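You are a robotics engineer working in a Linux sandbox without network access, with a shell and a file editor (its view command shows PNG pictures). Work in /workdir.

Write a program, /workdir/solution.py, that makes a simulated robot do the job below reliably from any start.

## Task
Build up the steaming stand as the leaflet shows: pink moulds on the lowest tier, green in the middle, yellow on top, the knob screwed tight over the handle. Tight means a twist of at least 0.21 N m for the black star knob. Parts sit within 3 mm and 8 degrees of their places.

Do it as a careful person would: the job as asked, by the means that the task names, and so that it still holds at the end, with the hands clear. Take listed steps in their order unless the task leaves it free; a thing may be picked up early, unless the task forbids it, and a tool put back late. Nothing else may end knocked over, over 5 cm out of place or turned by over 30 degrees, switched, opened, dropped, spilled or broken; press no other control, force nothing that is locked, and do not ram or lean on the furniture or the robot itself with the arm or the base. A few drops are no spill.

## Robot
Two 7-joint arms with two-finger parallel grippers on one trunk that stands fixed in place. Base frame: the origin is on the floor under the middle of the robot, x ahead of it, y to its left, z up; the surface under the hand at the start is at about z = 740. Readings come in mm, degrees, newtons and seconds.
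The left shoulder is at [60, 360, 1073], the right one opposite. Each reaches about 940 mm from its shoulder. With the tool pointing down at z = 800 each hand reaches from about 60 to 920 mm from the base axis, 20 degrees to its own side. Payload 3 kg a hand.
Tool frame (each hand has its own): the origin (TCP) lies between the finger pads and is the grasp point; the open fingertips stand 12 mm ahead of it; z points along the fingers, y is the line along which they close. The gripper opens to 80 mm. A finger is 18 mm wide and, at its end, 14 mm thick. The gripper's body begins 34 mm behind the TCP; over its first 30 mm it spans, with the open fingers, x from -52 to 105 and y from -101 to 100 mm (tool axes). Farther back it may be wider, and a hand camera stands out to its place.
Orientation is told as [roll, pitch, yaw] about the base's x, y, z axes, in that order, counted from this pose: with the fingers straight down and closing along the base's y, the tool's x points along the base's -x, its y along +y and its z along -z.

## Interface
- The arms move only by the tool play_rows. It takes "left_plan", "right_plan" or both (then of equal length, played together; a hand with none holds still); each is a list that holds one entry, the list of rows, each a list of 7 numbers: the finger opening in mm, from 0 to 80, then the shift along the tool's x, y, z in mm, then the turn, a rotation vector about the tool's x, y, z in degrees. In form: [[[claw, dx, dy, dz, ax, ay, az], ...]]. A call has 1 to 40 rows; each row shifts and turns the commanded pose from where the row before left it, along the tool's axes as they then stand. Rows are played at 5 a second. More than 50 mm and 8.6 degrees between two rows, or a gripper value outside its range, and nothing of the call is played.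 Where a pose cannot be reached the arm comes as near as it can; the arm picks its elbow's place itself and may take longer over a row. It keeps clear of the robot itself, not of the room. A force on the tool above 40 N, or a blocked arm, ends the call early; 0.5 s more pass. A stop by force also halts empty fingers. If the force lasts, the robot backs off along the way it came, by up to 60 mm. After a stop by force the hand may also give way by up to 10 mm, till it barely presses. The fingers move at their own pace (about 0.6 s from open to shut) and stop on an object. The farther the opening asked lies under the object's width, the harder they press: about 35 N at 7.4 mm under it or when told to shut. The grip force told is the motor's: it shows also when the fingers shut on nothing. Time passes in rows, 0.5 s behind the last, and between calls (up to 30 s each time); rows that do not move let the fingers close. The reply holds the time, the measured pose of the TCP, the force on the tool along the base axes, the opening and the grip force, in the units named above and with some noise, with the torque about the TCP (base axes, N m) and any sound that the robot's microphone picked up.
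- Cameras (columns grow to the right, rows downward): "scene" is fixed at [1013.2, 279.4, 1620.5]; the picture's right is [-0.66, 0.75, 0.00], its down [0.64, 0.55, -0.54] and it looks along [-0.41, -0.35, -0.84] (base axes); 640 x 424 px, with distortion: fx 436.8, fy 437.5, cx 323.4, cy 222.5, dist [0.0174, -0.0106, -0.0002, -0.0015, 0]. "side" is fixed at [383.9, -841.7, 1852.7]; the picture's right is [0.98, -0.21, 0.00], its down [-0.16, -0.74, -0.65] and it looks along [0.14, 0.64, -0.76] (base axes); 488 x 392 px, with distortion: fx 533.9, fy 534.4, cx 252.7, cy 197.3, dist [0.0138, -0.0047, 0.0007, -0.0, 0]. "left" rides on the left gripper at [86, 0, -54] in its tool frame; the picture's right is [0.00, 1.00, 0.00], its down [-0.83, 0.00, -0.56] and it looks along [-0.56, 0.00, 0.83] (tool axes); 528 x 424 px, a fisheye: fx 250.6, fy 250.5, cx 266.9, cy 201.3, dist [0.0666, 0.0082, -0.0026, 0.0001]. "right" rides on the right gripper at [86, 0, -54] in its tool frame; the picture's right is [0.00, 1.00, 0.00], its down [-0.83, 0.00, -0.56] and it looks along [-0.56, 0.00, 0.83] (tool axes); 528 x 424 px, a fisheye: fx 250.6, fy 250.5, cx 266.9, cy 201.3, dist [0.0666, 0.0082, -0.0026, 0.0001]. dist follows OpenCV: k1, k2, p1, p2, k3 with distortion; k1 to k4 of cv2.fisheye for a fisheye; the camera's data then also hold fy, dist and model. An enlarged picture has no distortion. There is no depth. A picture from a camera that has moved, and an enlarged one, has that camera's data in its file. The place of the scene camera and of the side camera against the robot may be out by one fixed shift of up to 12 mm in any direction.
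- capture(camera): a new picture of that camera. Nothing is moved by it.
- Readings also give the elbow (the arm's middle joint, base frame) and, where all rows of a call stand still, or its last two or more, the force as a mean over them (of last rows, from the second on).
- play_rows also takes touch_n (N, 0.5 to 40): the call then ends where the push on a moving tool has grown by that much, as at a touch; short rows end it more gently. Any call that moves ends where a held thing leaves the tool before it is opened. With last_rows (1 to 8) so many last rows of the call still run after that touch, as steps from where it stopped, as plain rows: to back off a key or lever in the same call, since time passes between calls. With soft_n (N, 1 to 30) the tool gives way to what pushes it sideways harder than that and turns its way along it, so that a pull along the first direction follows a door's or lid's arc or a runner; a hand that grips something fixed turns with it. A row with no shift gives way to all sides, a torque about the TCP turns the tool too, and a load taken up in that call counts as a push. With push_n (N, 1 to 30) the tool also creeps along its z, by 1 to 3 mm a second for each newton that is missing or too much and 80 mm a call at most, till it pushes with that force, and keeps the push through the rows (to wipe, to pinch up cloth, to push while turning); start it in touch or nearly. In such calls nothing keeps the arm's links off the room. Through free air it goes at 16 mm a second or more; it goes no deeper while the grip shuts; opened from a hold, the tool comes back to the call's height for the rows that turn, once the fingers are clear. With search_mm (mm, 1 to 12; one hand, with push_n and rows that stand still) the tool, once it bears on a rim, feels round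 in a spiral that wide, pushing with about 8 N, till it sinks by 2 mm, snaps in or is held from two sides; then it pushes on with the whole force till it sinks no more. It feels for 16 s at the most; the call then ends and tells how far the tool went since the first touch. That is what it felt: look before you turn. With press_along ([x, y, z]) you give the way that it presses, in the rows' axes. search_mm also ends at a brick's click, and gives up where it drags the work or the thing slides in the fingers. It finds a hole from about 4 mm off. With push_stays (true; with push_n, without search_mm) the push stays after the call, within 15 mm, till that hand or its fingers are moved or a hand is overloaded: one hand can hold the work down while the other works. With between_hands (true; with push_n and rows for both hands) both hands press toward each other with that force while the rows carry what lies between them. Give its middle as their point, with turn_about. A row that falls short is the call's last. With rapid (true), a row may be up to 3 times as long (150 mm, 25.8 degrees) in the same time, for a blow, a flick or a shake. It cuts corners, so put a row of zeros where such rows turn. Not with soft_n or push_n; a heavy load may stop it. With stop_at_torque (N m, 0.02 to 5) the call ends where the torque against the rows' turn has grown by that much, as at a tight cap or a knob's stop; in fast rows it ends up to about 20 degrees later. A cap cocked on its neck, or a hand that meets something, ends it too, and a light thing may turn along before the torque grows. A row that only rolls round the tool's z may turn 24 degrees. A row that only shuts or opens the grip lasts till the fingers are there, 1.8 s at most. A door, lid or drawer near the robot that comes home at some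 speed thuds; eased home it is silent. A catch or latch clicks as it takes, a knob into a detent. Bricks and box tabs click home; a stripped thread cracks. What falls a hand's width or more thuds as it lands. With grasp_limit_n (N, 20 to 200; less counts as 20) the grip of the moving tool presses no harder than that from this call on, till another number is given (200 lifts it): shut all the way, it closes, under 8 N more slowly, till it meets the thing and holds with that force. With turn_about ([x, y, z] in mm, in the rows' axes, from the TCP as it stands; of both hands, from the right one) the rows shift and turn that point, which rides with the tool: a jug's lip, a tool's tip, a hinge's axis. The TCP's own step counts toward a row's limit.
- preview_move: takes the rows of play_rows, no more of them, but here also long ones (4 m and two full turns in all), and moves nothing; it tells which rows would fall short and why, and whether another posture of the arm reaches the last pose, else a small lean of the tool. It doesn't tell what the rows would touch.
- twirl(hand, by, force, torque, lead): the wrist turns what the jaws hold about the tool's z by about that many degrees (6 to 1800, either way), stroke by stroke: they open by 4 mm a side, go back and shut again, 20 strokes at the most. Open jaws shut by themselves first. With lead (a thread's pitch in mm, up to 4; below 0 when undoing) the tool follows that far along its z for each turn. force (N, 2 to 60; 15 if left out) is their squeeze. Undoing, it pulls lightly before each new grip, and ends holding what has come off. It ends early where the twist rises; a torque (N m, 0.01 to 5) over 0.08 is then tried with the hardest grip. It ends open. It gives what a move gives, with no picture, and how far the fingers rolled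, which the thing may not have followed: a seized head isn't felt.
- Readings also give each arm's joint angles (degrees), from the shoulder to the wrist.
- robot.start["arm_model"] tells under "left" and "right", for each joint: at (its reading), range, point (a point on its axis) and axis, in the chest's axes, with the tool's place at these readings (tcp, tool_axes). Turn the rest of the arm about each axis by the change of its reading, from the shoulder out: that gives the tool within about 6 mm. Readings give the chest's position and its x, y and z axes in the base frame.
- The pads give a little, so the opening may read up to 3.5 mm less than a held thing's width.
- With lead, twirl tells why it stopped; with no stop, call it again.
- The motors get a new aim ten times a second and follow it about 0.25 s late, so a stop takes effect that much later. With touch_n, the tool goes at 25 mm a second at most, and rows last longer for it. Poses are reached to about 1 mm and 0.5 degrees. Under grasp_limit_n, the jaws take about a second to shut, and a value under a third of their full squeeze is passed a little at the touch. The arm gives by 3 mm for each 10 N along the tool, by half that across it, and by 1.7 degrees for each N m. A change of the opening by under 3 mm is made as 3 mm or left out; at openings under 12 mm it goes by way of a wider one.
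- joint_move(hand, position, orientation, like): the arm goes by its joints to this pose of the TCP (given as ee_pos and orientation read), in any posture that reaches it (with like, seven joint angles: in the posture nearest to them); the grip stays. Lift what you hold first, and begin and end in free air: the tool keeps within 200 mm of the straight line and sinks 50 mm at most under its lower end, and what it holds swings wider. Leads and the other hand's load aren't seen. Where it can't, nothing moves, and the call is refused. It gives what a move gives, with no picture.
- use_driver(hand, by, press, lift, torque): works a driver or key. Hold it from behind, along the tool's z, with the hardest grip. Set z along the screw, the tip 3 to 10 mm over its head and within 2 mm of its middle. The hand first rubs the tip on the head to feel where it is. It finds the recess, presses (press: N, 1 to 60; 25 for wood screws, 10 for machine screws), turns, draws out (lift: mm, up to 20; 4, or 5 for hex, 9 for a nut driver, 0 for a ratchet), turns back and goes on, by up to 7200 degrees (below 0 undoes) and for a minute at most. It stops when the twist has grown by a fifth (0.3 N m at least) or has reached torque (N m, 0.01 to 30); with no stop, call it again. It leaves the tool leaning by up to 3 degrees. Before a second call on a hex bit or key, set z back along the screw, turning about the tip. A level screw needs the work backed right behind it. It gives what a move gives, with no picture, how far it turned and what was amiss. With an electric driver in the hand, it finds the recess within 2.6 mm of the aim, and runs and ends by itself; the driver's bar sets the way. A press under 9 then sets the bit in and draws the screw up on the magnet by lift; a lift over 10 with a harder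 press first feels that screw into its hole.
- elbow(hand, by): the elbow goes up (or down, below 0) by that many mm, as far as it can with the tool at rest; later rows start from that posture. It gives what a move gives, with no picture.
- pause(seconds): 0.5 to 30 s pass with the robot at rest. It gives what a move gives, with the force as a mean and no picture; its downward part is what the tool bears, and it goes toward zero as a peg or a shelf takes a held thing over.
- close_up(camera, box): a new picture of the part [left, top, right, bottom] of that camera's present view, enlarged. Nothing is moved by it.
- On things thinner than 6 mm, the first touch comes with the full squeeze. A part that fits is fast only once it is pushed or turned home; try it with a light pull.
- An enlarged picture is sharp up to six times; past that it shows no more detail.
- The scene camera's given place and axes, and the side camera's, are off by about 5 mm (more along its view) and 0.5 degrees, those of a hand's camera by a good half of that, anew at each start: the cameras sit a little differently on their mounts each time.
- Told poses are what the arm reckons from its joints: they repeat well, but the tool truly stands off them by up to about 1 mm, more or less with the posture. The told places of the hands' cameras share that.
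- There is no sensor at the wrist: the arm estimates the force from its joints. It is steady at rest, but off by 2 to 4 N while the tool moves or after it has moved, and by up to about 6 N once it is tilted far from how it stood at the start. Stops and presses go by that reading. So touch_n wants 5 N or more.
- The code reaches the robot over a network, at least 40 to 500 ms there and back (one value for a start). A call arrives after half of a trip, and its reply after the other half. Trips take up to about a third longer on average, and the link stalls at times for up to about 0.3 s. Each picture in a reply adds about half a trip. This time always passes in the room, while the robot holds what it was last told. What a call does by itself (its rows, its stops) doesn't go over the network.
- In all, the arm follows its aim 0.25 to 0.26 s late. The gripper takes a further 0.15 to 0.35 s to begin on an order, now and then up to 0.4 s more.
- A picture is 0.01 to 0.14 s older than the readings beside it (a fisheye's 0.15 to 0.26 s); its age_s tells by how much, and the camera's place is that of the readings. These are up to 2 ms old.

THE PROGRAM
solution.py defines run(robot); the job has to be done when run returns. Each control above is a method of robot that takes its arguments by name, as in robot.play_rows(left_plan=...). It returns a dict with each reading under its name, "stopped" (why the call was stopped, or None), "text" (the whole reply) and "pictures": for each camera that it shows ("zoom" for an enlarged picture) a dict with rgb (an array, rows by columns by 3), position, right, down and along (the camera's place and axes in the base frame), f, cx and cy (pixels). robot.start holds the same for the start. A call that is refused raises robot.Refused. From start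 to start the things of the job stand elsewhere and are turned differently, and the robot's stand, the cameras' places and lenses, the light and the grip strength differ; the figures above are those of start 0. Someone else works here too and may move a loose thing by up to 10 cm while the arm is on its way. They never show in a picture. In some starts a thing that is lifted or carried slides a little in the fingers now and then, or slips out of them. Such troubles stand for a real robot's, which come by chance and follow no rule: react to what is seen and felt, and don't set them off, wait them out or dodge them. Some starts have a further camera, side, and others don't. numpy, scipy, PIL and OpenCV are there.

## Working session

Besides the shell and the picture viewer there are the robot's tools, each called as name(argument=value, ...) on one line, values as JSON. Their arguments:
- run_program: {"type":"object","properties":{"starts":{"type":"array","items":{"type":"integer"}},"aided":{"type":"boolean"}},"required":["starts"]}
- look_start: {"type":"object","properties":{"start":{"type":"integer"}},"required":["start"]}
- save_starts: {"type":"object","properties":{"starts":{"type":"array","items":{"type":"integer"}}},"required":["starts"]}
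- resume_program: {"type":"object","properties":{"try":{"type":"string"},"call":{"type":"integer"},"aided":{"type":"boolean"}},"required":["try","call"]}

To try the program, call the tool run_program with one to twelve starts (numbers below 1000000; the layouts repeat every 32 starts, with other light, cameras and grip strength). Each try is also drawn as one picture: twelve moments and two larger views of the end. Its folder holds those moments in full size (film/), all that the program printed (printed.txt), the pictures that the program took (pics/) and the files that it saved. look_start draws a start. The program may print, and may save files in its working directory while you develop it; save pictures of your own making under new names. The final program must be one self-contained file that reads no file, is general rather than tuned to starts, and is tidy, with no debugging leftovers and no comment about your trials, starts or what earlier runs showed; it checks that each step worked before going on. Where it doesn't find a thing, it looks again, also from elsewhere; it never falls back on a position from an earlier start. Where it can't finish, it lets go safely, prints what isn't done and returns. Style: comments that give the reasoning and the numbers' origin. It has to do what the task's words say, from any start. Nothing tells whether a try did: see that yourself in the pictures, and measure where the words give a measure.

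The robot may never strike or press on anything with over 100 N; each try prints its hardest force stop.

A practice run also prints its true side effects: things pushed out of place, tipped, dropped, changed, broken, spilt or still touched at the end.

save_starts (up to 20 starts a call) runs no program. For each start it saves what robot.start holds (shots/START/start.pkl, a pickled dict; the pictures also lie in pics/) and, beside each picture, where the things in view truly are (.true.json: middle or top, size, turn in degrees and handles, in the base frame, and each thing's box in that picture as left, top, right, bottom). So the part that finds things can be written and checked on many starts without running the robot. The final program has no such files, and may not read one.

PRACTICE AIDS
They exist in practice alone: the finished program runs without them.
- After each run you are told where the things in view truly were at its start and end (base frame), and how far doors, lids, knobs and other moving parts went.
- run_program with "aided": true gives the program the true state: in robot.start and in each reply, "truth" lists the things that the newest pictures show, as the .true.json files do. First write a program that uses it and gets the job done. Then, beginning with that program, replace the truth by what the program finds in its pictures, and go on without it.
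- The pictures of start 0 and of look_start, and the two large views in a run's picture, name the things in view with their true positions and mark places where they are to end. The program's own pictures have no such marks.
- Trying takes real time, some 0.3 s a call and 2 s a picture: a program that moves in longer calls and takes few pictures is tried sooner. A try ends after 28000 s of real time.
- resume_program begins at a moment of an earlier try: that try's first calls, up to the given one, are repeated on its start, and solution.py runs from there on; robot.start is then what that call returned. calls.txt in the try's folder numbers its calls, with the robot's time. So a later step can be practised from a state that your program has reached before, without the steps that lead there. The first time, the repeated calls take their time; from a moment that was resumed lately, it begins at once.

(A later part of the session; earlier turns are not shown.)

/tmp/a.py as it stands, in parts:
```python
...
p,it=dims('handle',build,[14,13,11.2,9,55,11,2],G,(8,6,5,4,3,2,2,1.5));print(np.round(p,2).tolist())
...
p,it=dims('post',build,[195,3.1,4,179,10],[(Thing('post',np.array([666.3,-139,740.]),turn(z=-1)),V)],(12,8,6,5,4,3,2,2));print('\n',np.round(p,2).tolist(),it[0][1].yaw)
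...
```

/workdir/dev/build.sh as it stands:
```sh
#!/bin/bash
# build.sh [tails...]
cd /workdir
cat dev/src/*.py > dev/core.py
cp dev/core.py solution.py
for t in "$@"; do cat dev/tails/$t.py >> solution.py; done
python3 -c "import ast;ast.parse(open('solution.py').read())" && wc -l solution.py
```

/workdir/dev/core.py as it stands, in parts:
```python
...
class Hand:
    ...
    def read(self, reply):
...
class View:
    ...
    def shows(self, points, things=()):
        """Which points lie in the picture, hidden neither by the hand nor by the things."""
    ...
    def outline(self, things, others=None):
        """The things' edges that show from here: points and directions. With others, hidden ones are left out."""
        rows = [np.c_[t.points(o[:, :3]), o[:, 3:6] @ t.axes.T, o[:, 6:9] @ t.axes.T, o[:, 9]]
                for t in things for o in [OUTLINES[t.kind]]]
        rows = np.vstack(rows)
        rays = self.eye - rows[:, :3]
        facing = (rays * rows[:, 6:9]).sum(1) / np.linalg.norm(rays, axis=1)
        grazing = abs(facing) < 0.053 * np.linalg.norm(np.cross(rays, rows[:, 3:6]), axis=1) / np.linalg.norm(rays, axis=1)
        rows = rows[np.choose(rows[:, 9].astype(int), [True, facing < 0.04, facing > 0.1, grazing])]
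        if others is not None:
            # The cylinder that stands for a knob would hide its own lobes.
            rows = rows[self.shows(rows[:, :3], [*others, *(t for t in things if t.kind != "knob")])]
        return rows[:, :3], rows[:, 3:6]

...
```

View /workdir/view/a.png

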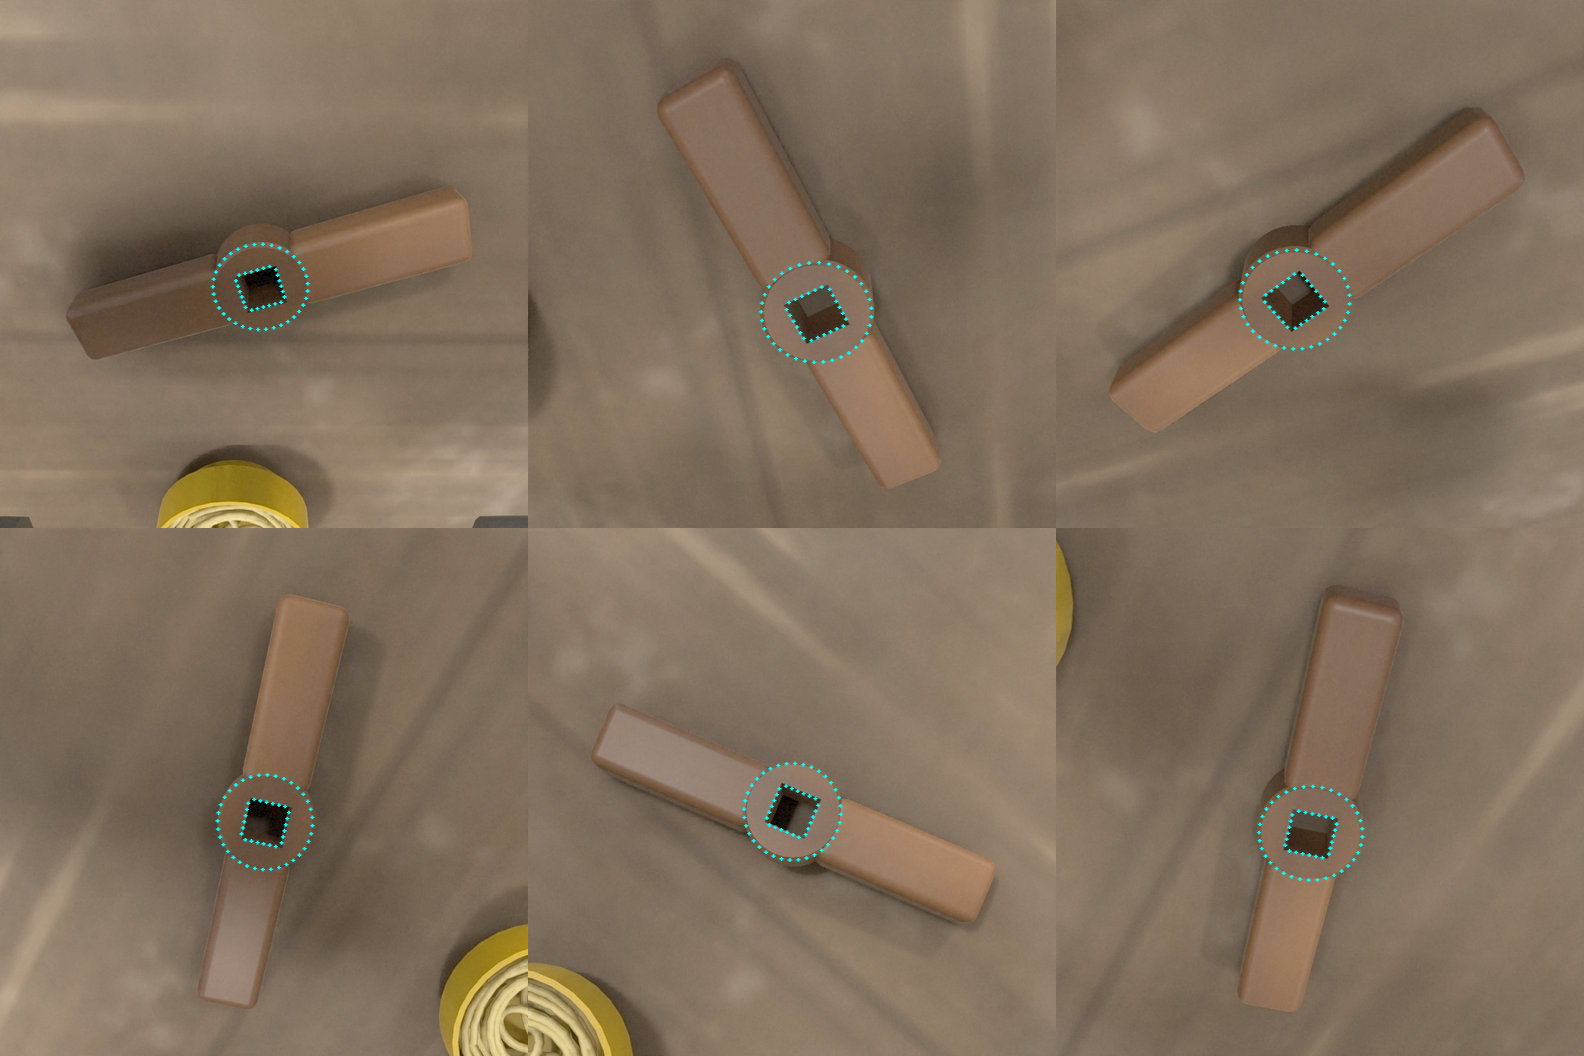

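View /workdir/view/b.png

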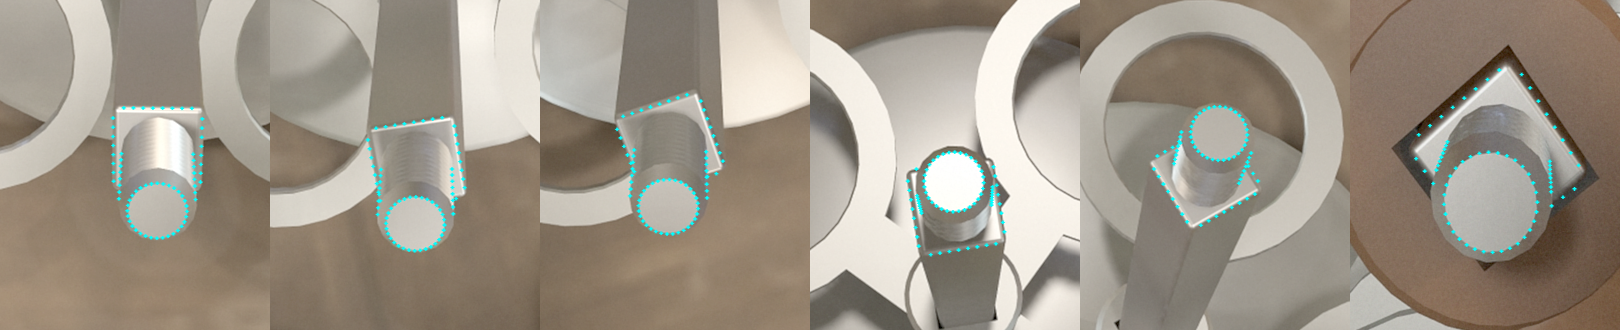

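```bash
cd /workdir; python3 - <<'EOF'
p='dev/src/30_vision.py';s=open(p).read()
s=s.replace('''            # The cylinder that stands for a knob would hide its own lobes.
            rows = rows[self.shows(rows[:, :3], [*others, *(t for t in things if t.kind != "knob")])]
''','''            # The cylinders that stand for a handle or a knob are too coarse to tell what they hide of it.
            rows = rows[self.shows(rows[:, :3], [*others, *(t for t in things if t.kind not in ("handle", "knob"))])]
''')
open(p,'w').write(s)
EOF
cp dev/core.py /tmp/core_old.py; dev/build.sh debug t2;  sed -i 's/^def build(p):\n    top.*//' /tmp/a.py; python3 /tmp/a.py; cat /tmp/dry0.txt
```

```text
1392 solution.py
[13.12, 12.81, 10.89, 8.84, 55.03, 11.17, 2.1]
0.78 [448.82   5.04 739.97] 0.77 [448.6    5.04 740.12] 0.82 [448.53   4.44 740.05] 0.81 [448.8    4.9  739.95] 0.84 [448.62   4.79 739.95] 0.79 [448.91   4.45 739.85] 
 [194.91, 3.03, 3.95, 179.04, 9.76] -0.5006534885873876
0.9154929577464789 [ 666.66 -138.48  740.  ] -0.44547974673410107
0.9428571428571428 [ 666.61 -139.5   740.  ] -4.832990156412557
```

View /workdir/view/a.png

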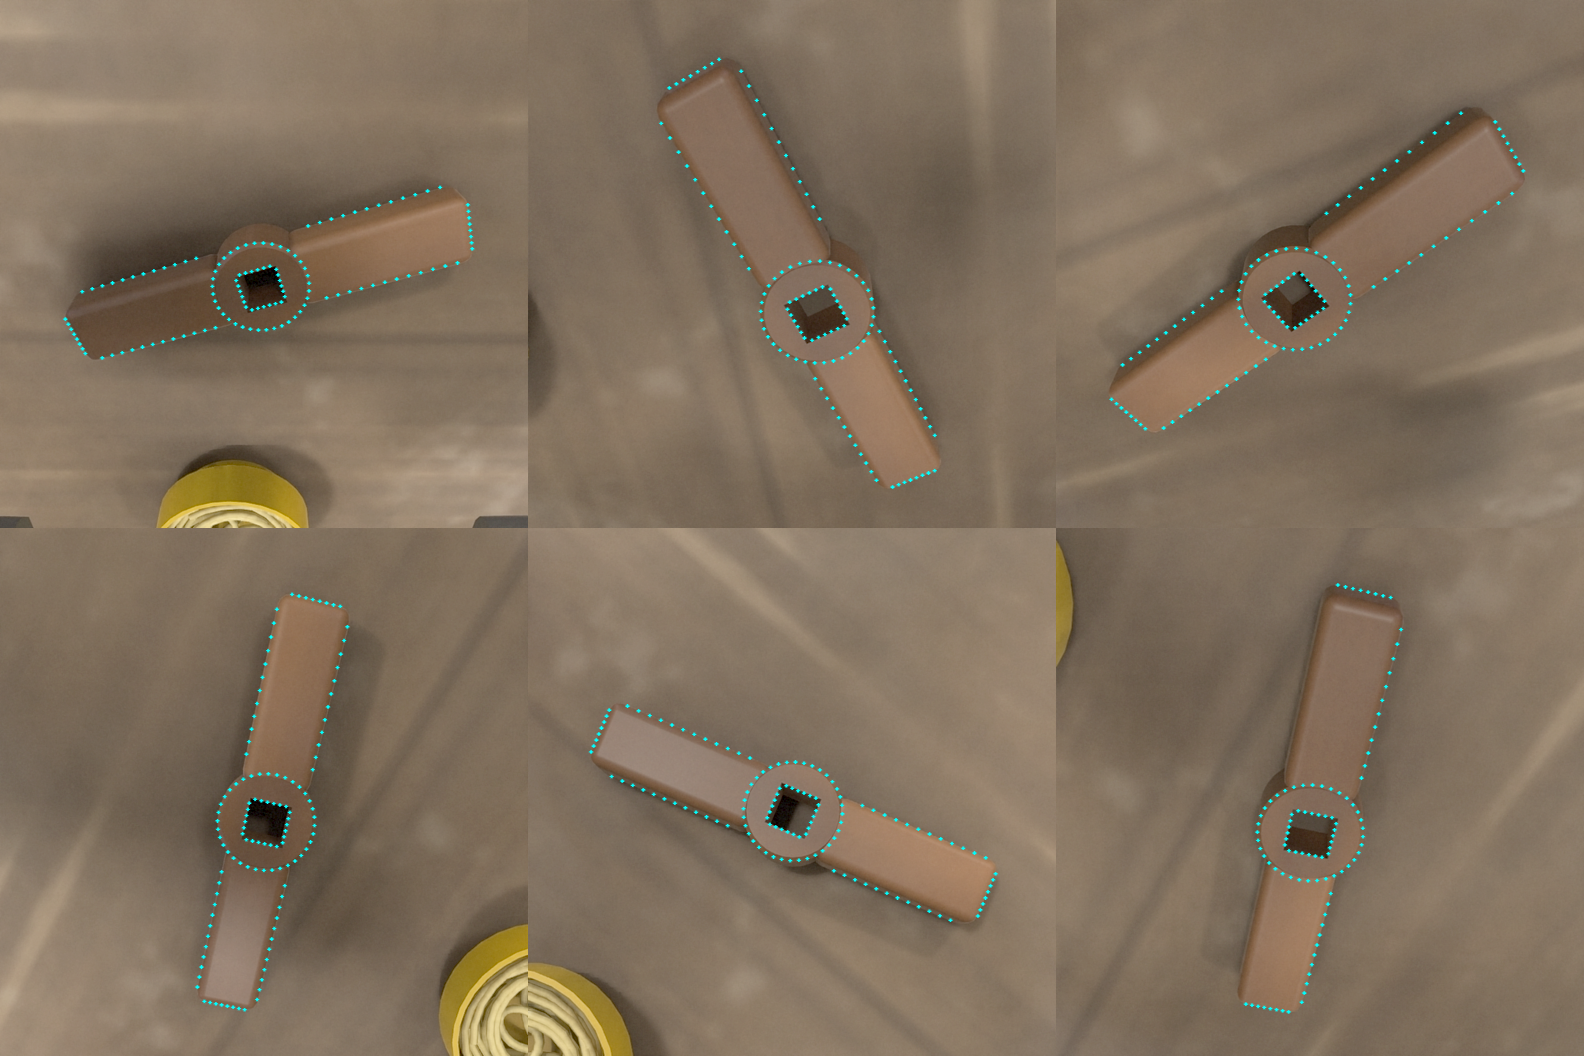

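```bash
cd /workdir; ls; wc -l dev/src/*.py dev/tails/*.py; cat /tmp/dry0.txt | tail -50; cat dev/build.sh
```

```text
dev
pics
runs
shots
solution.py
start0
view
   91 dev/src/10_parts.py
  304 dev/src/20_motion.py
  392 dev/src/30_vision.py
  507 dev/src/40_job.py
   84 dev/tails/debug.py
   33 dev/tails/gather.py
   14 dev/tails/t2.py
 1425 total
0 ok gap 1.5 (green mould) slack 15 rows 908 cpu 19  17
1 ok gap 1.5 (yellow mould) slack 4 rows 896 cpu 20 ['[the left arm finds no way to the post with the tier.]'] 19
2 ok gap 1.5 (pink mould) slack 18 rows 974 cpu 18  17
3 ok gap 1.5 (yellow mould) slack 15 rows 988 cpu 18  17
4 FAIL no grip can put the handle on gap 1.4 (yellow mould) slack 14 rows 816 cpu 24 pR35 pR35 pL35 pL53 tL50 gR35 gR35 gL35 gL45 tR53 yR25 yR0 yR35 yL35 kL0 [no grip can put the handle on.] kL0 [no grip can put the handle on.] kL0 [no grip can put the handle on.] 20
5 ok gap 1.5 (yellow mould) slack 12 rows 864 cpu 17  16
6 ok gap 1.5 (yellow mould) slack 7 rows 870 cpu 18  16
7 ok gap 1.4 (pink mould) slack 6 rows 968 cpu 17  17
8 ok gap 1.4 (green mould) slack 6 rows 832 cpu 18  16
9 ok gap 1.5 (yellow mould) slack 8 rows 902 cpu 15  16
10 ok gap 1.5 (pink mould) slack 15 rows 897 cpu 18  16
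11 ok gap 1.3 (green mould) slack 17 rows 874 cpu 18  16
12 ok gap 1.5 (pink mould) slack 17 rows 930 cpu 19  17
13 ok gap 1.5 (yellow mould) slack 10 rows 886 cpu 18  16
14 ok gap 1.5 (yellow mould) slack 16 rows 940 cpu 18  17
15 ok gap 1.5 (pink mould) slack 16 rows 906 cpu 17  16
16 ok gap 1.5 (yellow mould) slack 14 rows 900 cpu 15  17
17 ok gap 1.4 (pink mould) slack 14 rows 1061 cpu 16  17
18 ok gap 1.5 (yellow mould) slack 16 rows 854 cpu 15  17
19 ok gap 1.5 (yellow mould) slack 15 rows 820 cpu 17  16
20 ok gap 1.4 (yellow mould) slack 11 rows 936 cpu 18  17
21 ok gap 1.5 (green mould) slack 17 rows 862 cpu 18  16
22 ok gap 1.4 (yellow mould) slack 7 rows 923 cpu 18  16
23 ok gap 1.5 (pink mould) slack 15 rows 852 cpu 16  16
24 ok gap 1.4 (yellow mould) slack 15 rows 874 cpu 17  16
25 ok gap 1.4 (yellow mould) slack 11 rows 844 cpu 15  16
26 ok gap 1.4 (pink mould) slack 18 rows 871 cpu 23  17
27 FAIL no grip can put the tier on gap 1.5 (pink mould) slack 19 rows 554 cpu 20 pL25 pR35 pL35 pL53 tR50 gL25 gL35 gR35 gR35 yR35 [no grip can put the tier on.] yR35 [no grip can put the tier on.] hR35 [no grip can put the tier on.] 15
28 FAIL the right arm finds no way to the post with the knob gap 1.4 (yellow mould) slack 8 rows 890 cpu 24 pR35 pL25 pL35 pL53 tL50 gR35 gL35 gR35 gL45 tR35 yR35 yR35 yL0 yL35 hR35 kR35 kR0 [the right arm finds no way to the post with the knob.] kR0 [the right arm finds no way to the post with the knob.] kR0 [the right arm find
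29 ok gap 1.4 (pink mould) slack 14 rows 883 cpu 21  16
30 ok gap 1.5 (yellow mould) slack 16 rows 933 cpu 16  17
31 ok gap 1.5 (green mould) slack 7 rows 1000 cpu 21  17
#!/bin/bash
# build.sh [tails...]
cd /workdir
cat dev/src/*.py > dev/core.py
cp dev/core.py solution.py
for t in "$@"; do cat dev/tails/$t.py >> solution.py; done
python3 -c "import ast;ast.parse(open('solution.py').read())" && wc -l solution.py
```

```bash
cd /workdir; cat dev/src/10_parts.py dev/src/20_motion.py
```

```text
"""Builds up the steaming stand in the leaflet's order.

Four pink moulds, a tier, four green moulds, a tier, four yellow moulds, the handle, the knob.
Every part is found in the hand cameras' pictures, looked at again just before it is gripped,
measured in the fingers just before it is set down, and checked once it is let go.
Units are mm, degrees and newtons; places are in the robot's base frame.
"""
from dataclasses import dataclass, field, replace

import cv2
import numpy as np
from scipy.optimize import least_squares, linear_sum_assignment
from scipy.spatial.transform import Rotation

# ---------------------------------------------------------------------------------------------
# The parts. Sizes are measured from enlarged pictures; heights count from a part's underside.
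# ---------------------------------------------------------------------------------------------
TABLE = 740.0
WORKSPACE = ((240, -620), (970, 620))  # the corners of the part of the table that the hands can work on
COLOURS = ("pink", "green", "yellow")  # lowest tier first

MOULD_R, MOULD_H, MOULD_FOOT = 27.0, 26.0, 9.0  # the foot hangs through the ring
RING_IN, RING_OUT, RING_H = 22.9, 31.0, 3.0
RINGS = 40.0 * np.array([[1, 1], [-1, 1], [-1, -1], [1, -1]])  # on the square post's diagonals
SEATS = np.c_[RINGS, np.full(4, RING_H - MOULD_FOOT)]  # of the moulds on a tier
HUB_R, HUB_H, HOLE = 11.0, 46.0, 11.2
FOOT_R, FOOT_H, LOWEST_TIER = 70.0, 12.0, 28.0  # the lowest tier is fixed to the stand
POST, POST_TOP, STUD_R, STUD_TOP, PITCH = 10.0, 179.0, 4.0, 195.0, 1.25
HANDLE_L, HANDLE_W, HANDLE_H, HANDLE_R = 110.0, 18.0, 14.0, 13.0
KNOB_R, KNOB_H, KNOB_LOBES, KNOB_COLLAR = 16.0, 19.9, 8, 6.7


def turn(x=0.0, y=0.0, z=0.0):
    """The rotation matrix of a rotation vector in degrees."""
    return Rotation.from_rotvec([x, y, z], degrees=True).as_matrix()


def wrap(angle, period=360.0):
    return (angle + period / 2) % period - period / 2


def circle(radius, z, count, centre=(0.0, 0.0)):
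    angle = np.arange(count) * 2 * np.pi / count
    return np.stack([centre[0] + radius * np.cos(angle), centre[1] + radius * np.sin(angle),
                     np.full(count, float(z))], -1)


@dataclass(eq=False)
class Thing:
    """A part: its kind, the middle of its underside and its axes (columns)."""
    kind: str
    at: np.ndarray
    axes: np.ndarray = field(default_factory=lambda: np.eye(3))
    colour: str = ""

    @property
    def name(self):
        return f"{self.colour} {self.kind}".strip()

    @property
    def yaw(self):
        return np.degrees(np.arctan2(self.axes[1, 0], self.axes[0, 0]))

    @property
    def lean(self):
        return np.degrees(np.arccos(np.clip(self.axes[2, 2], -1, 1)))

    def points(self, local):
        return self.at + np.asarray(local, float) @ self.axes.T

    def moved(self, at=None, axes=None):
        return replace(self, at=self.at if at is None else np.array(at, float),
                       axes=self.axes if axes is None else axes)

    def cylinders(self):
        """The part as upright cylinders, rows of x, y, radius, bottom, top."""
        local = np.array(SOLIDS[self.kind])
        low = self.points(np.c_[local[:, :2], local[:, 3]])
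        high = self.points(np.c_[local[:, :2], local[:, 4]])
        rise = local[:, 2] * np.sin(np.radians(self.lean))
        return np.c_[(low + high)[:, :2] / 2, local[:, 2],
                     np.minimum(low, high)[:, 2] - rise, np.maximum(low, high)[:, 2] + rise]


SOLIDS = {
    "mould": [(0, 0, MOULD_R, MOULD_FOOT, MOULD_H), (0, 0, RING_IN - 1, 0, MOULD_FOOT)],
    "tier": [(0, 0, HUB_R, 0, HUB_H)] + [(x, y, RING_OUT, 0, RING_H) for x, y in RINGS],
    "post": [(0, 0, FOOT_R, 0, FOOT_H), (0, 0, POST / 2 ** 0.5, 0, POST_TOP), (0, 0, STUD_R, 0, STUD_TOP)],
    "handle": [(x, 0, HANDLE_R, 0, HANDLE_H) for x in (-46, -30, -15, 0, 15, 30, 46)],
    "knob": [(0, 0, KNOB_R, 0, KNOB_H)],
}


# ---------------------------------------------------------------------------------------------
# The hand and the arm. A pose is [x, y, z, yaw, tilt]: yaw is the bearing of the tool's x (the
# camera's side), counted on through full turns; tilt leans the fingertips toward that bearing,
# so that the camera rises. The fingers always close along a level line.
# ---------------------------------------------------------------------------------------------
def tool_axes(pose):
    yaw, tilt = np.radians(pose[..., 3]), np.radians(pose[..., 4])
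    c, s, ct, st = np.cos(yaw), np.sin(yaw), np.cos(tilt), np.sin(tilt)
    return np.stack([np.stack([c * ct, s * ct, st], -1), np.stack([s, -c, 0 * c], -1),
                     np.stack([c * st, s * st, -ct], -1)], -1)


def raised(pose, height):
    return pose + np.array([0, 0, height, 0, 0])


def hand_boxes(opening):
    """The hand as boxes in tool axes, each [lowest corner, highest corner]."""
    half = opening / 2
    boxes = [[(-20, -101, -50), (20, 101, -34)],    # face of the palm
             [(-26, -101, -112), (26, 101, -50)],   # rest of the palm
             [(-52, -20, -84), (-26, 20, -46)],     # box on its back
             [(76, -15, -88), (110, 15, -48)],      # camera
             [(26, -10, -98), (80, 10, -70)],       # its bracket
             [(-28, -92, -160), (28, 92, -112)]]    # the last link's grip
    # A finger is 14 mm thick at the pad and flares to 25 mm at the palm.
    for width, thick, back, front in ((9, 14, -6, 12), (10, 20, -18, -6), (12, 26, -34, -18)):
        boxes.append([(-width, half, back), (width, half + thick, front)])
        boxes.append([(-width, -half - thick, back), (width, -half, front)])
    return np.array(boxes, float)


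def hand_skin(opening):
    """Points on the hand's boxes, so close together that the post cannot pass between them."""
    skin = []
    for low, high in hand_boxes(opening):
        spacing = np.where(high - low > 100, 13.0, 17.0)
        ticks = [np.linspace(a, b, int(np.ceil((b - a) / s)) + 1) for a, b, s in zip(low, high, spacing)]
        grid = np.stack(np.meshgrid(*ticks), -1).reshape(-1, 3)
        skin.append(grid[((grid == low) | (grid == high)).any(1)])
    return np.vstack(skin)


class Linkage:
    """The arm's kinematics, for many postures at once."""

    def __init__(self, model, chest):
        self.home = np.array(model["at"])
        self.range = np.array(model["range"])
        self.pivots = np.array(model["point"]) + chest
        self.spins = np.array(model["axis"]) / np.linalg.norm(model["axis"], axis=1, keepdims=True)
        self.tcp = np.array(model["tcp"]) + chest
        self.inward = -np.sign(self.pivots[0, 1] * self.spins[5, 1])
        self.axes = Rotation.from_matrix(np.array(model["tool_axes"]).T).as_matrix()

    def forward(self, joints):
        rotation, shift = np.tile(np.eye(3), (len(joints), 1, 1)), np.zeros((len(joints), 3))
        pivots, spins = [], []
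        for pivot, spin, angle in zip(self.pivots, self.spins, np.radians(joints - self.home).T):
            pivots.append(rotation @ pivot + shift)
            spins.append(rotation @ spin)
            cross = np.cross(np.eye(3), spin)
            rotation = rotation @ (np.eye(3) + np.sin(angle)[:, None, None] * cross
                                   + (1 - np.cos(angle))[:, None, None] * (cross @ cross))
            shift = pivots[-1] - rotation @ pivot
        return rotation @ self.tcp + shift, rotation @ self.axes, np.stack(pivots, 1), np.stack(spins, 1)

    def step(self, joints, poses):
        """One step toward the poses with the least joint motion, which is how the arm itself moves."""
        tcp, axes, pivots, spins = self.forward(joints)
        jacobian = np.concatenate([np.cross(spins, tcp[:, None] - pivots) / 1000, spins], 2)
        twist = np.cross(axes, tool_axes(poses), axis=1).sum(2) / 2
        error = np.c_[(poses[:, :3] - tcp) / 1000, twist]
        weights = np.linalg.solve(jacobian.transpose(0, 2, 1) @ jacobian + 1e-4 * np.eye(6), error[..., None])
        return joints + np.degrees(jacobian @ weights)[..., 0].clip(-40, 40)

    def follow(self, joints, paths):
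        """The postures along each path of poses, and each path's least distance to a joint's limit."""
        joints = np.tile(joints, (len(paths), 1))
        postures, slack = [], np.full(len(paths), np.inf)
        for poses in paths.transpose(1, 0, 2):
            joints = self.step(self.step(joints, poses), poses)
            postures.append(joints)
            room = np.minimum(joints - self.range[:, 0], self.range[:, 1] - joints).min(1)
            # The elbow is straight at 27 degrees, where the arm stalls; at a wrist bend of 0 the
            # forearm would have to spin.
            slack = np.minimum.reduce([slack, room, joints[:, 3] - 35, joints[:, 5] + 3])
        missed = np.linalg.norm(self.forward(joints)[0] - paths[:, -1, :3], axis=1) > 3
        return np.stack(postures, 1), np.where(missed, -np.inf, slack)

    def balls(self, joints):
        """The wrist and the forearm as balls: middles and radii, with 10 mm to spare."""
        tcp, axes, pivots, spins = self.forward(joints)
        elbow, wrist, across = pivots[:, 3], pivots[:, 5], spins[:, 5]
        balls = [(tcp - back * axes[:, :, 2], radius) for back, radius in ((140, 46), (175, 54), (215, 58))]
        # The forearm meets the wrist in a bow that reaches 125 mm toward the robot's middle.
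        bow = ((0, 0, 60), (0, 40, 58), (0, 80, 58), (0.15, 85, 54), (0.3, 85, 54), (0.45, 55, 65),
               (0.6, 15, 75), (0.8, 0, 75), (1, 0, 80))
        balls += [(wrist + share * (elbow - wrist) + side * self.inward * across, radius)
                  for share, side, radius in bow]
        return np.stack([middle for middle, _ in balls], 1), np.array([radius for _, radius in balls], float)


def clearance(points, radii, cylinders):
    """For each set of balls, the least gap to the cylinders, taken as solid down to the table."""
    points, gap = points.astype(np.float32), np.full(len(points), np.inf)
    for x, y, radius, _, top in cylinders.astype(np.float32):
        out = np.sqrt((points[..., 0] - x) ** 2 + (points[..., 1] - y) ** 2) - radius
        up = points[..., 2] - top
        distance = np.sqrt(out.clip(0) ** 2 + up.clip(0) ** 2) + np.maximum(out, up).clip(None, 0)
        gap = np.minimum(gap, (distance - radii).min(1))
    return gap


class Blocked(Exception):
    """A step did not go as planned; the parts have to be looked at anew."""


class Hand:
    """One arm: where it is, how it moves, and what its camera sees."""
    MARGIN = 3.0   # least gap between the hand and a part
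    SLACK = 6.0    # least distance to a joint's limit, twice the error of the predicted posture

    def __init__(self, robot, side):
        self.robot, self.side = robot, side
        self.sign = 1.0 if side == "left" else -1.0
        self.arm = Linkage(robot.start["arm_model"][side], np.array(robot.start["chest position"]))
        self.claw = 80.0
        self.held = None          # the held part, in tool axes
        self.mount = np.zeros(6)  # how the camera truly sits, against its told place
        self.bias = 0.0           # by how much the arm tells its place too high
        self.read(robot.start)
        self.home = self.pose.copy()
        self.lens = robot.start["pictures"][side]
        self.eye = self.axes.T @ (self.lens["position"] - self.pose[:3])
        self.eye_axes = self.axes.T @ np.stack([self.lens[k] for k in ("right", "down", "along")], 1)
        # Most of the first picture's upper half is bare table.
        self.brown = np.median(chroma(self.lens["rgb"])[30:260, 90:-90], axis=(0, 1))
        self.rest = np.array([380.0, 500.0 * self.sign, 1050.0, 180.0, 0.0])

    def read(self, reply):
        self.joints = np.array(reply[f"{self.side}_joint angles"])
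        self.width = reply[f"{self.side}_gripper_width"]
        self.force = np.array(reply[f"{self.side}_force"])
        turned = Rotation.from_euler("xyz", reply[f"{self.side}_orientation"], degrees=True)
        self.axes = turned.as_matrix() @ np.diag([-1.0, 1.0, -1.0])
        # The last joint tells in which full turn the yaw lies.
        about = 180 + self.arm.spins[6, 2] * (self.joints[6] - self.arm.home[6])
        yaw = np.degrees(np.arctan2(self.axes[0, 1], -self.axes[1, 1]))
        tilt = np.degrees(np.arctan2(self.axes[2, 0], -self.axes[2, 2]))
        self.pose = np.r_[reply[f"{self.side}_ee_pos"], about + wrap(yaw - about), tilt]
        self.pose[2] -= self.bias

    def play(self, rows, **options):
        """Plays the rows; returns why they were stopped, or None."""
        for first in range(0, len(rows), 40):
            plan = [[self.claw, *map(float, row)] for row in rows[first:first + 40]]
            reply = self.robot.play_rows(**{f"{self.side}_plan": [plan]}, **options)
            self.read(reply)
            if self.held and "left the tool" in (reply["stopped"] or ""):
                name, self.held = self.held.name, None
                raise Blocked(f"the {name} slipped out of the fingers")
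            if reply["stopped"]:
                return reply["stopped"]
        return None

    def move(self, *goals, step=45.0, **options):
        """Goes straight from pose to pose, with a still row at each, so that no corner is cut."""
        poses = [self.pose]
        for goal in goals:
            change = goal - poses[-1]
            count = max(np.linalg.norm(change[:3]) / step, np.hypot(*change[3:]) / 8, 0.1)
            poses += [*np.linspace(poses[-1], goal, int(np.ceil(count)) + 1)[1:], goal]
        poses = np.array(poses)
        axes = tool_axes(poses)
        axes[0] = self.axes
        back = axes[:-1].transpose(0, 2, 1)
        shifts = (back @ np.diff(poses[:, :3], axis=0)[..., None])[..., 0]
        turns = Rotation.from_matrix(back @ axes[1:]).as_rotvec(degrees=True)
        return self.play(np.c_[shifts, turns], **options)

    def grip(self, opening):
        self.claw = float(opening)
        self.play(np.zeros((1, 6)))
        self.play(np.zeros((1, 6)))

    def carried(self, pose=None):
        """The held part in the base frame, now or with the hand at that pose."""
        at, axes = (self.pose[:3], self.axes) if pose is None else (pose[:3], tool_axes(pose))
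        return self.held.moved(at + axes @ self.held.at, axes @ self.held.axes)

    def hold(self, thing):
        self.held = thing.moved(self.axes.T @ (thing.at - self.pose[:3]), self.axes.T @ thing.axes)

    def poses_for(self, held, place, period):
        """The poses that bring a part, held so, upright to that place, in any of its turns by period."""
        tilt = np.degrees(np.arctan2(held.axes[0, 2], -held.axes[2, 2]))
        twist = held.moved(axes=tool_axes(np.array([0, 0, 0, 0, tilt])) @ held.axes).yaw
        yaws = place.yaw - twist + period * np.arange(-720 // period, 900 // period)
        yaws = yaws[np.abs(yaws - (180 - 75 * self.sign)) <= 200]  # the last joint's range, and the arm's swing
        poses = np.c_[np.zeros((len(yaws), 3)), yaws, np.full(len(yaws), tilt)]
        poses[:, :3] = place.at - tool_axes(poses) @ held.at
        return poses

    def nearest(self, poses):
        return poses[np.abs(poses[:, 3] - self.pose[3]).argmin()]

    def gaps(self, poses, postures, skin, obstacles):
        """The least gap of hand and arm to the obstacles, for each pose."""
        points = poses[:, None, :3] + skin @ tool_axes(poses).transpose(0, 2, 1)
        balls, radii = self.arm.balls(postures)
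        low, high = points.min((0, 1)), points.max((0, 1))
        beside = np.maximum(low[:2] - obstacles[:, :2], obstacles[:, :2] - high[:2]).clip(0)
        near = (np.hypot(*beside.T) < obstacles[:, 2] + 20) & (obstacles[:, 4] > low[2] - 20)
        return np.minimum.reduce([clearance(points, 0.0, obstacles[near]), clearance(balls, radii, obstacles),
                                  (balls[..., 2] - radii).min(1) - TABLE,
                                  points[:, skin[:, 2] < -20, 2].min(1) - TABLE])

    def yaws(self, step=15.0):
        """The yaws that the last joint's range allows, give or take the arm's own bearing."""
        return 180 - self.sign * np.arange(-120, 271, step)

    def rate(self, poses, opening, obstacles):
        """A mark for each pose, higher with more room around the hand and in the joints; -inf if unfit."""
        paths = np.linspace(self.home, poses, 13, axis=1)[:, 1:]
        postures, slack = self.arm.follow(self.arm.home, paths)
        marks, fit = np.full(len(poses), -np.inf), slack > self.SLACK + 2
        if fit.any():
            # The fingertips are meant to come close to what the part stands on.
            tips = (poses[:, 2] - 12 * np.cos(np.radians(poses[:, 4])) - 9 * np.sin(np.radians(poses[:, 4]))).min()
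            gap = self.gaps(poses[fit], postures[fit, -1], hand_skin(opening), obstacles[obstacles[:, 4] > tips + 2])
            marks[fit] = np.where(gap > self.MARGIN, gap.clip(None, 12) + 0.4 * slack[fit].clip(None, 25), -np.inf)
        return marks

    def route(self, goal, then, obstacles):
        """A free way to the goal, as up, across and down, from which the arm can go on to `then`; or None."""
        skin = hand_skin(max(self.width, self.claw))
        if self.held:
            outline = [circle(r, z, 12, (x, y)) for x, y, r, z, _ in SOLIDS[self.held.kind]]
            skin = np.vstack([skin, self.held.points(np.vstack(outline))])
        lowest = min(self.pose[2], goal[2])
        heights = np.unique(np.r_[lowest, max(self.pose[2], goal[2]), np.arange(810, 1081, 30)].clip(lowest))
        # A long turn may need the arm to draw in on the way, and an empty hand to stand up.
        height, inward = (a.ravel() for a in np.meshgrid(heights, (0.0, 0.15, 0.3, 0.45)))
        ways = np.tile([self.pose, (self.pose + goal) / 2, goal], (len(height), 1, 1))
        ways[:, 1, :2] += inward[:, None] * (self.arm.pivots[0, :2] - ways[:, 1, :2])
        ways[:, 1, 4] *= 1 if self.held else 1 - 2 * inward
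        ways[..., 2] = np.maximum(ways[..., 2], height[:, None])
        change = np.abs(np.diff(ways, axis=1))
        count = int(max(np.linalg.norm(change[..., :2], axis=2).max() / 20, change[..., 3:].max() / 8)) + 2
        across = np.concatenate([np.linspace(ways[:, k], ways[:, k + 1], count, axis=1) for k in (0, 1)], 1)
        paths = np.concatenate([np.linspace(self.pose, ways[:, 0], 6, axis=1), across,
                                np.linspace(ways[:, 2], goal, 6, axis=1),
                                np.tile(np.linspace(goal, then, 4), (len(ways), 1, 1))], 1)
        postures, slack = self.arm.follow(self.joints, paths)
        least = min(self.SLACK, self.arm.follow(self.joints, self.pose[None, None])[1][0] - 2)
        # Low and straight is best, as long as the joints have room.
        for k in np.argsort(0.02 * height + 12 * inward - slack.clip(None, 22)):
            if slack[k] > least:
                gaps = self.gaps(across[k], postures[k, 6:-10], skin, obstacles)
                # On the way 15 mm are kept; near its ends no more than the ends themselves leave.
                edge = np.minimum(np.arange(len(gaps)), np.arange(len(gaps))[::-1])
                if (gaps > np.where(edge < 2, self.MARGIN, 15.0)).all():
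                    straight = abs(ways[k, 1] - ways[k, [0, 2]].mean(0)).max() < 1
                    return [*ways[k, ::2 if straight else 1], goal]
        return None

    def travel(self, way):
        stopped = self.move(*[pose for pose, last in zip(way, [self.pose] + way) if np.abs(pose - last).max() > 0.05])
        if stopped:
            raise Blocked(f"the {self.side} arm was stopped on its way: {stopped}")

    def go(self, poses, marks, obstacles, then=None):
        """Travels to the best of the marked poses that has a free way; False if none has."""
        for k in np.argsort(-marks)[:8]:
            way = np.isfinite(marks[k]) and self.route(poses[k], (poses if then is None else then)[k], obstacles)
            if way:
                self.travel(way)
                return True
        return False

    def face(self, point, distance, obstacles, yaw, tilt):
        """Brings the camera to look at the point, from about that distance and with about that yaw and tilt."""
        poses = np.array([[0, 0, 0, y, t] for t in (0, 15, 25, 35, 45) for y in self.yaws(20)], float)
        # 25 degrees off the tool's z is the middle of the view that the fingers leave free.
        sight = np.array([-np.sin(np.radians(25)), 0, np.cos(np.radians(25))])
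        poses[:, :3] = point - tool_axes(poses) @ (self.eye + distance * sight)
        marks = self.rate(poses, 80, obstacles) - 0.15 * abs(poses[:, 3] - yaw) - 0.4 * abs(poses[:, 4] - tilt)
        return self.go(poses, marks, obstacles)

    def look(self, points=None):
        """A picture of the hand's camera; with points, an enlarged one of the part that holds them."""
        if points is None:
            return View(self.robot.capture(camera=self.side)["pictures"][self.side], self)
        lens = View(self.lens, self)
        lens.told = self.pose[:3] + self.axes @ self.eye, self.axes @ self.eye_axes
        pixels = lens.project(points)
        middle, half = (pixels.min(0) + pixels.max(0)) / 2, max(np.ptp(pixels, axis=0).max() / 2 + 6, 44)
        size = np.array(lens.rgb.shape[1::-1])
        low = (middle - half).clip(0, size - 40)
        box = [*map(int, low), *map(int, (middle + half).clip(low + 40, size))]
        return View(self.robot.close_up(camera=self.side, box=box)["pictures"]["zoom"], self)
```

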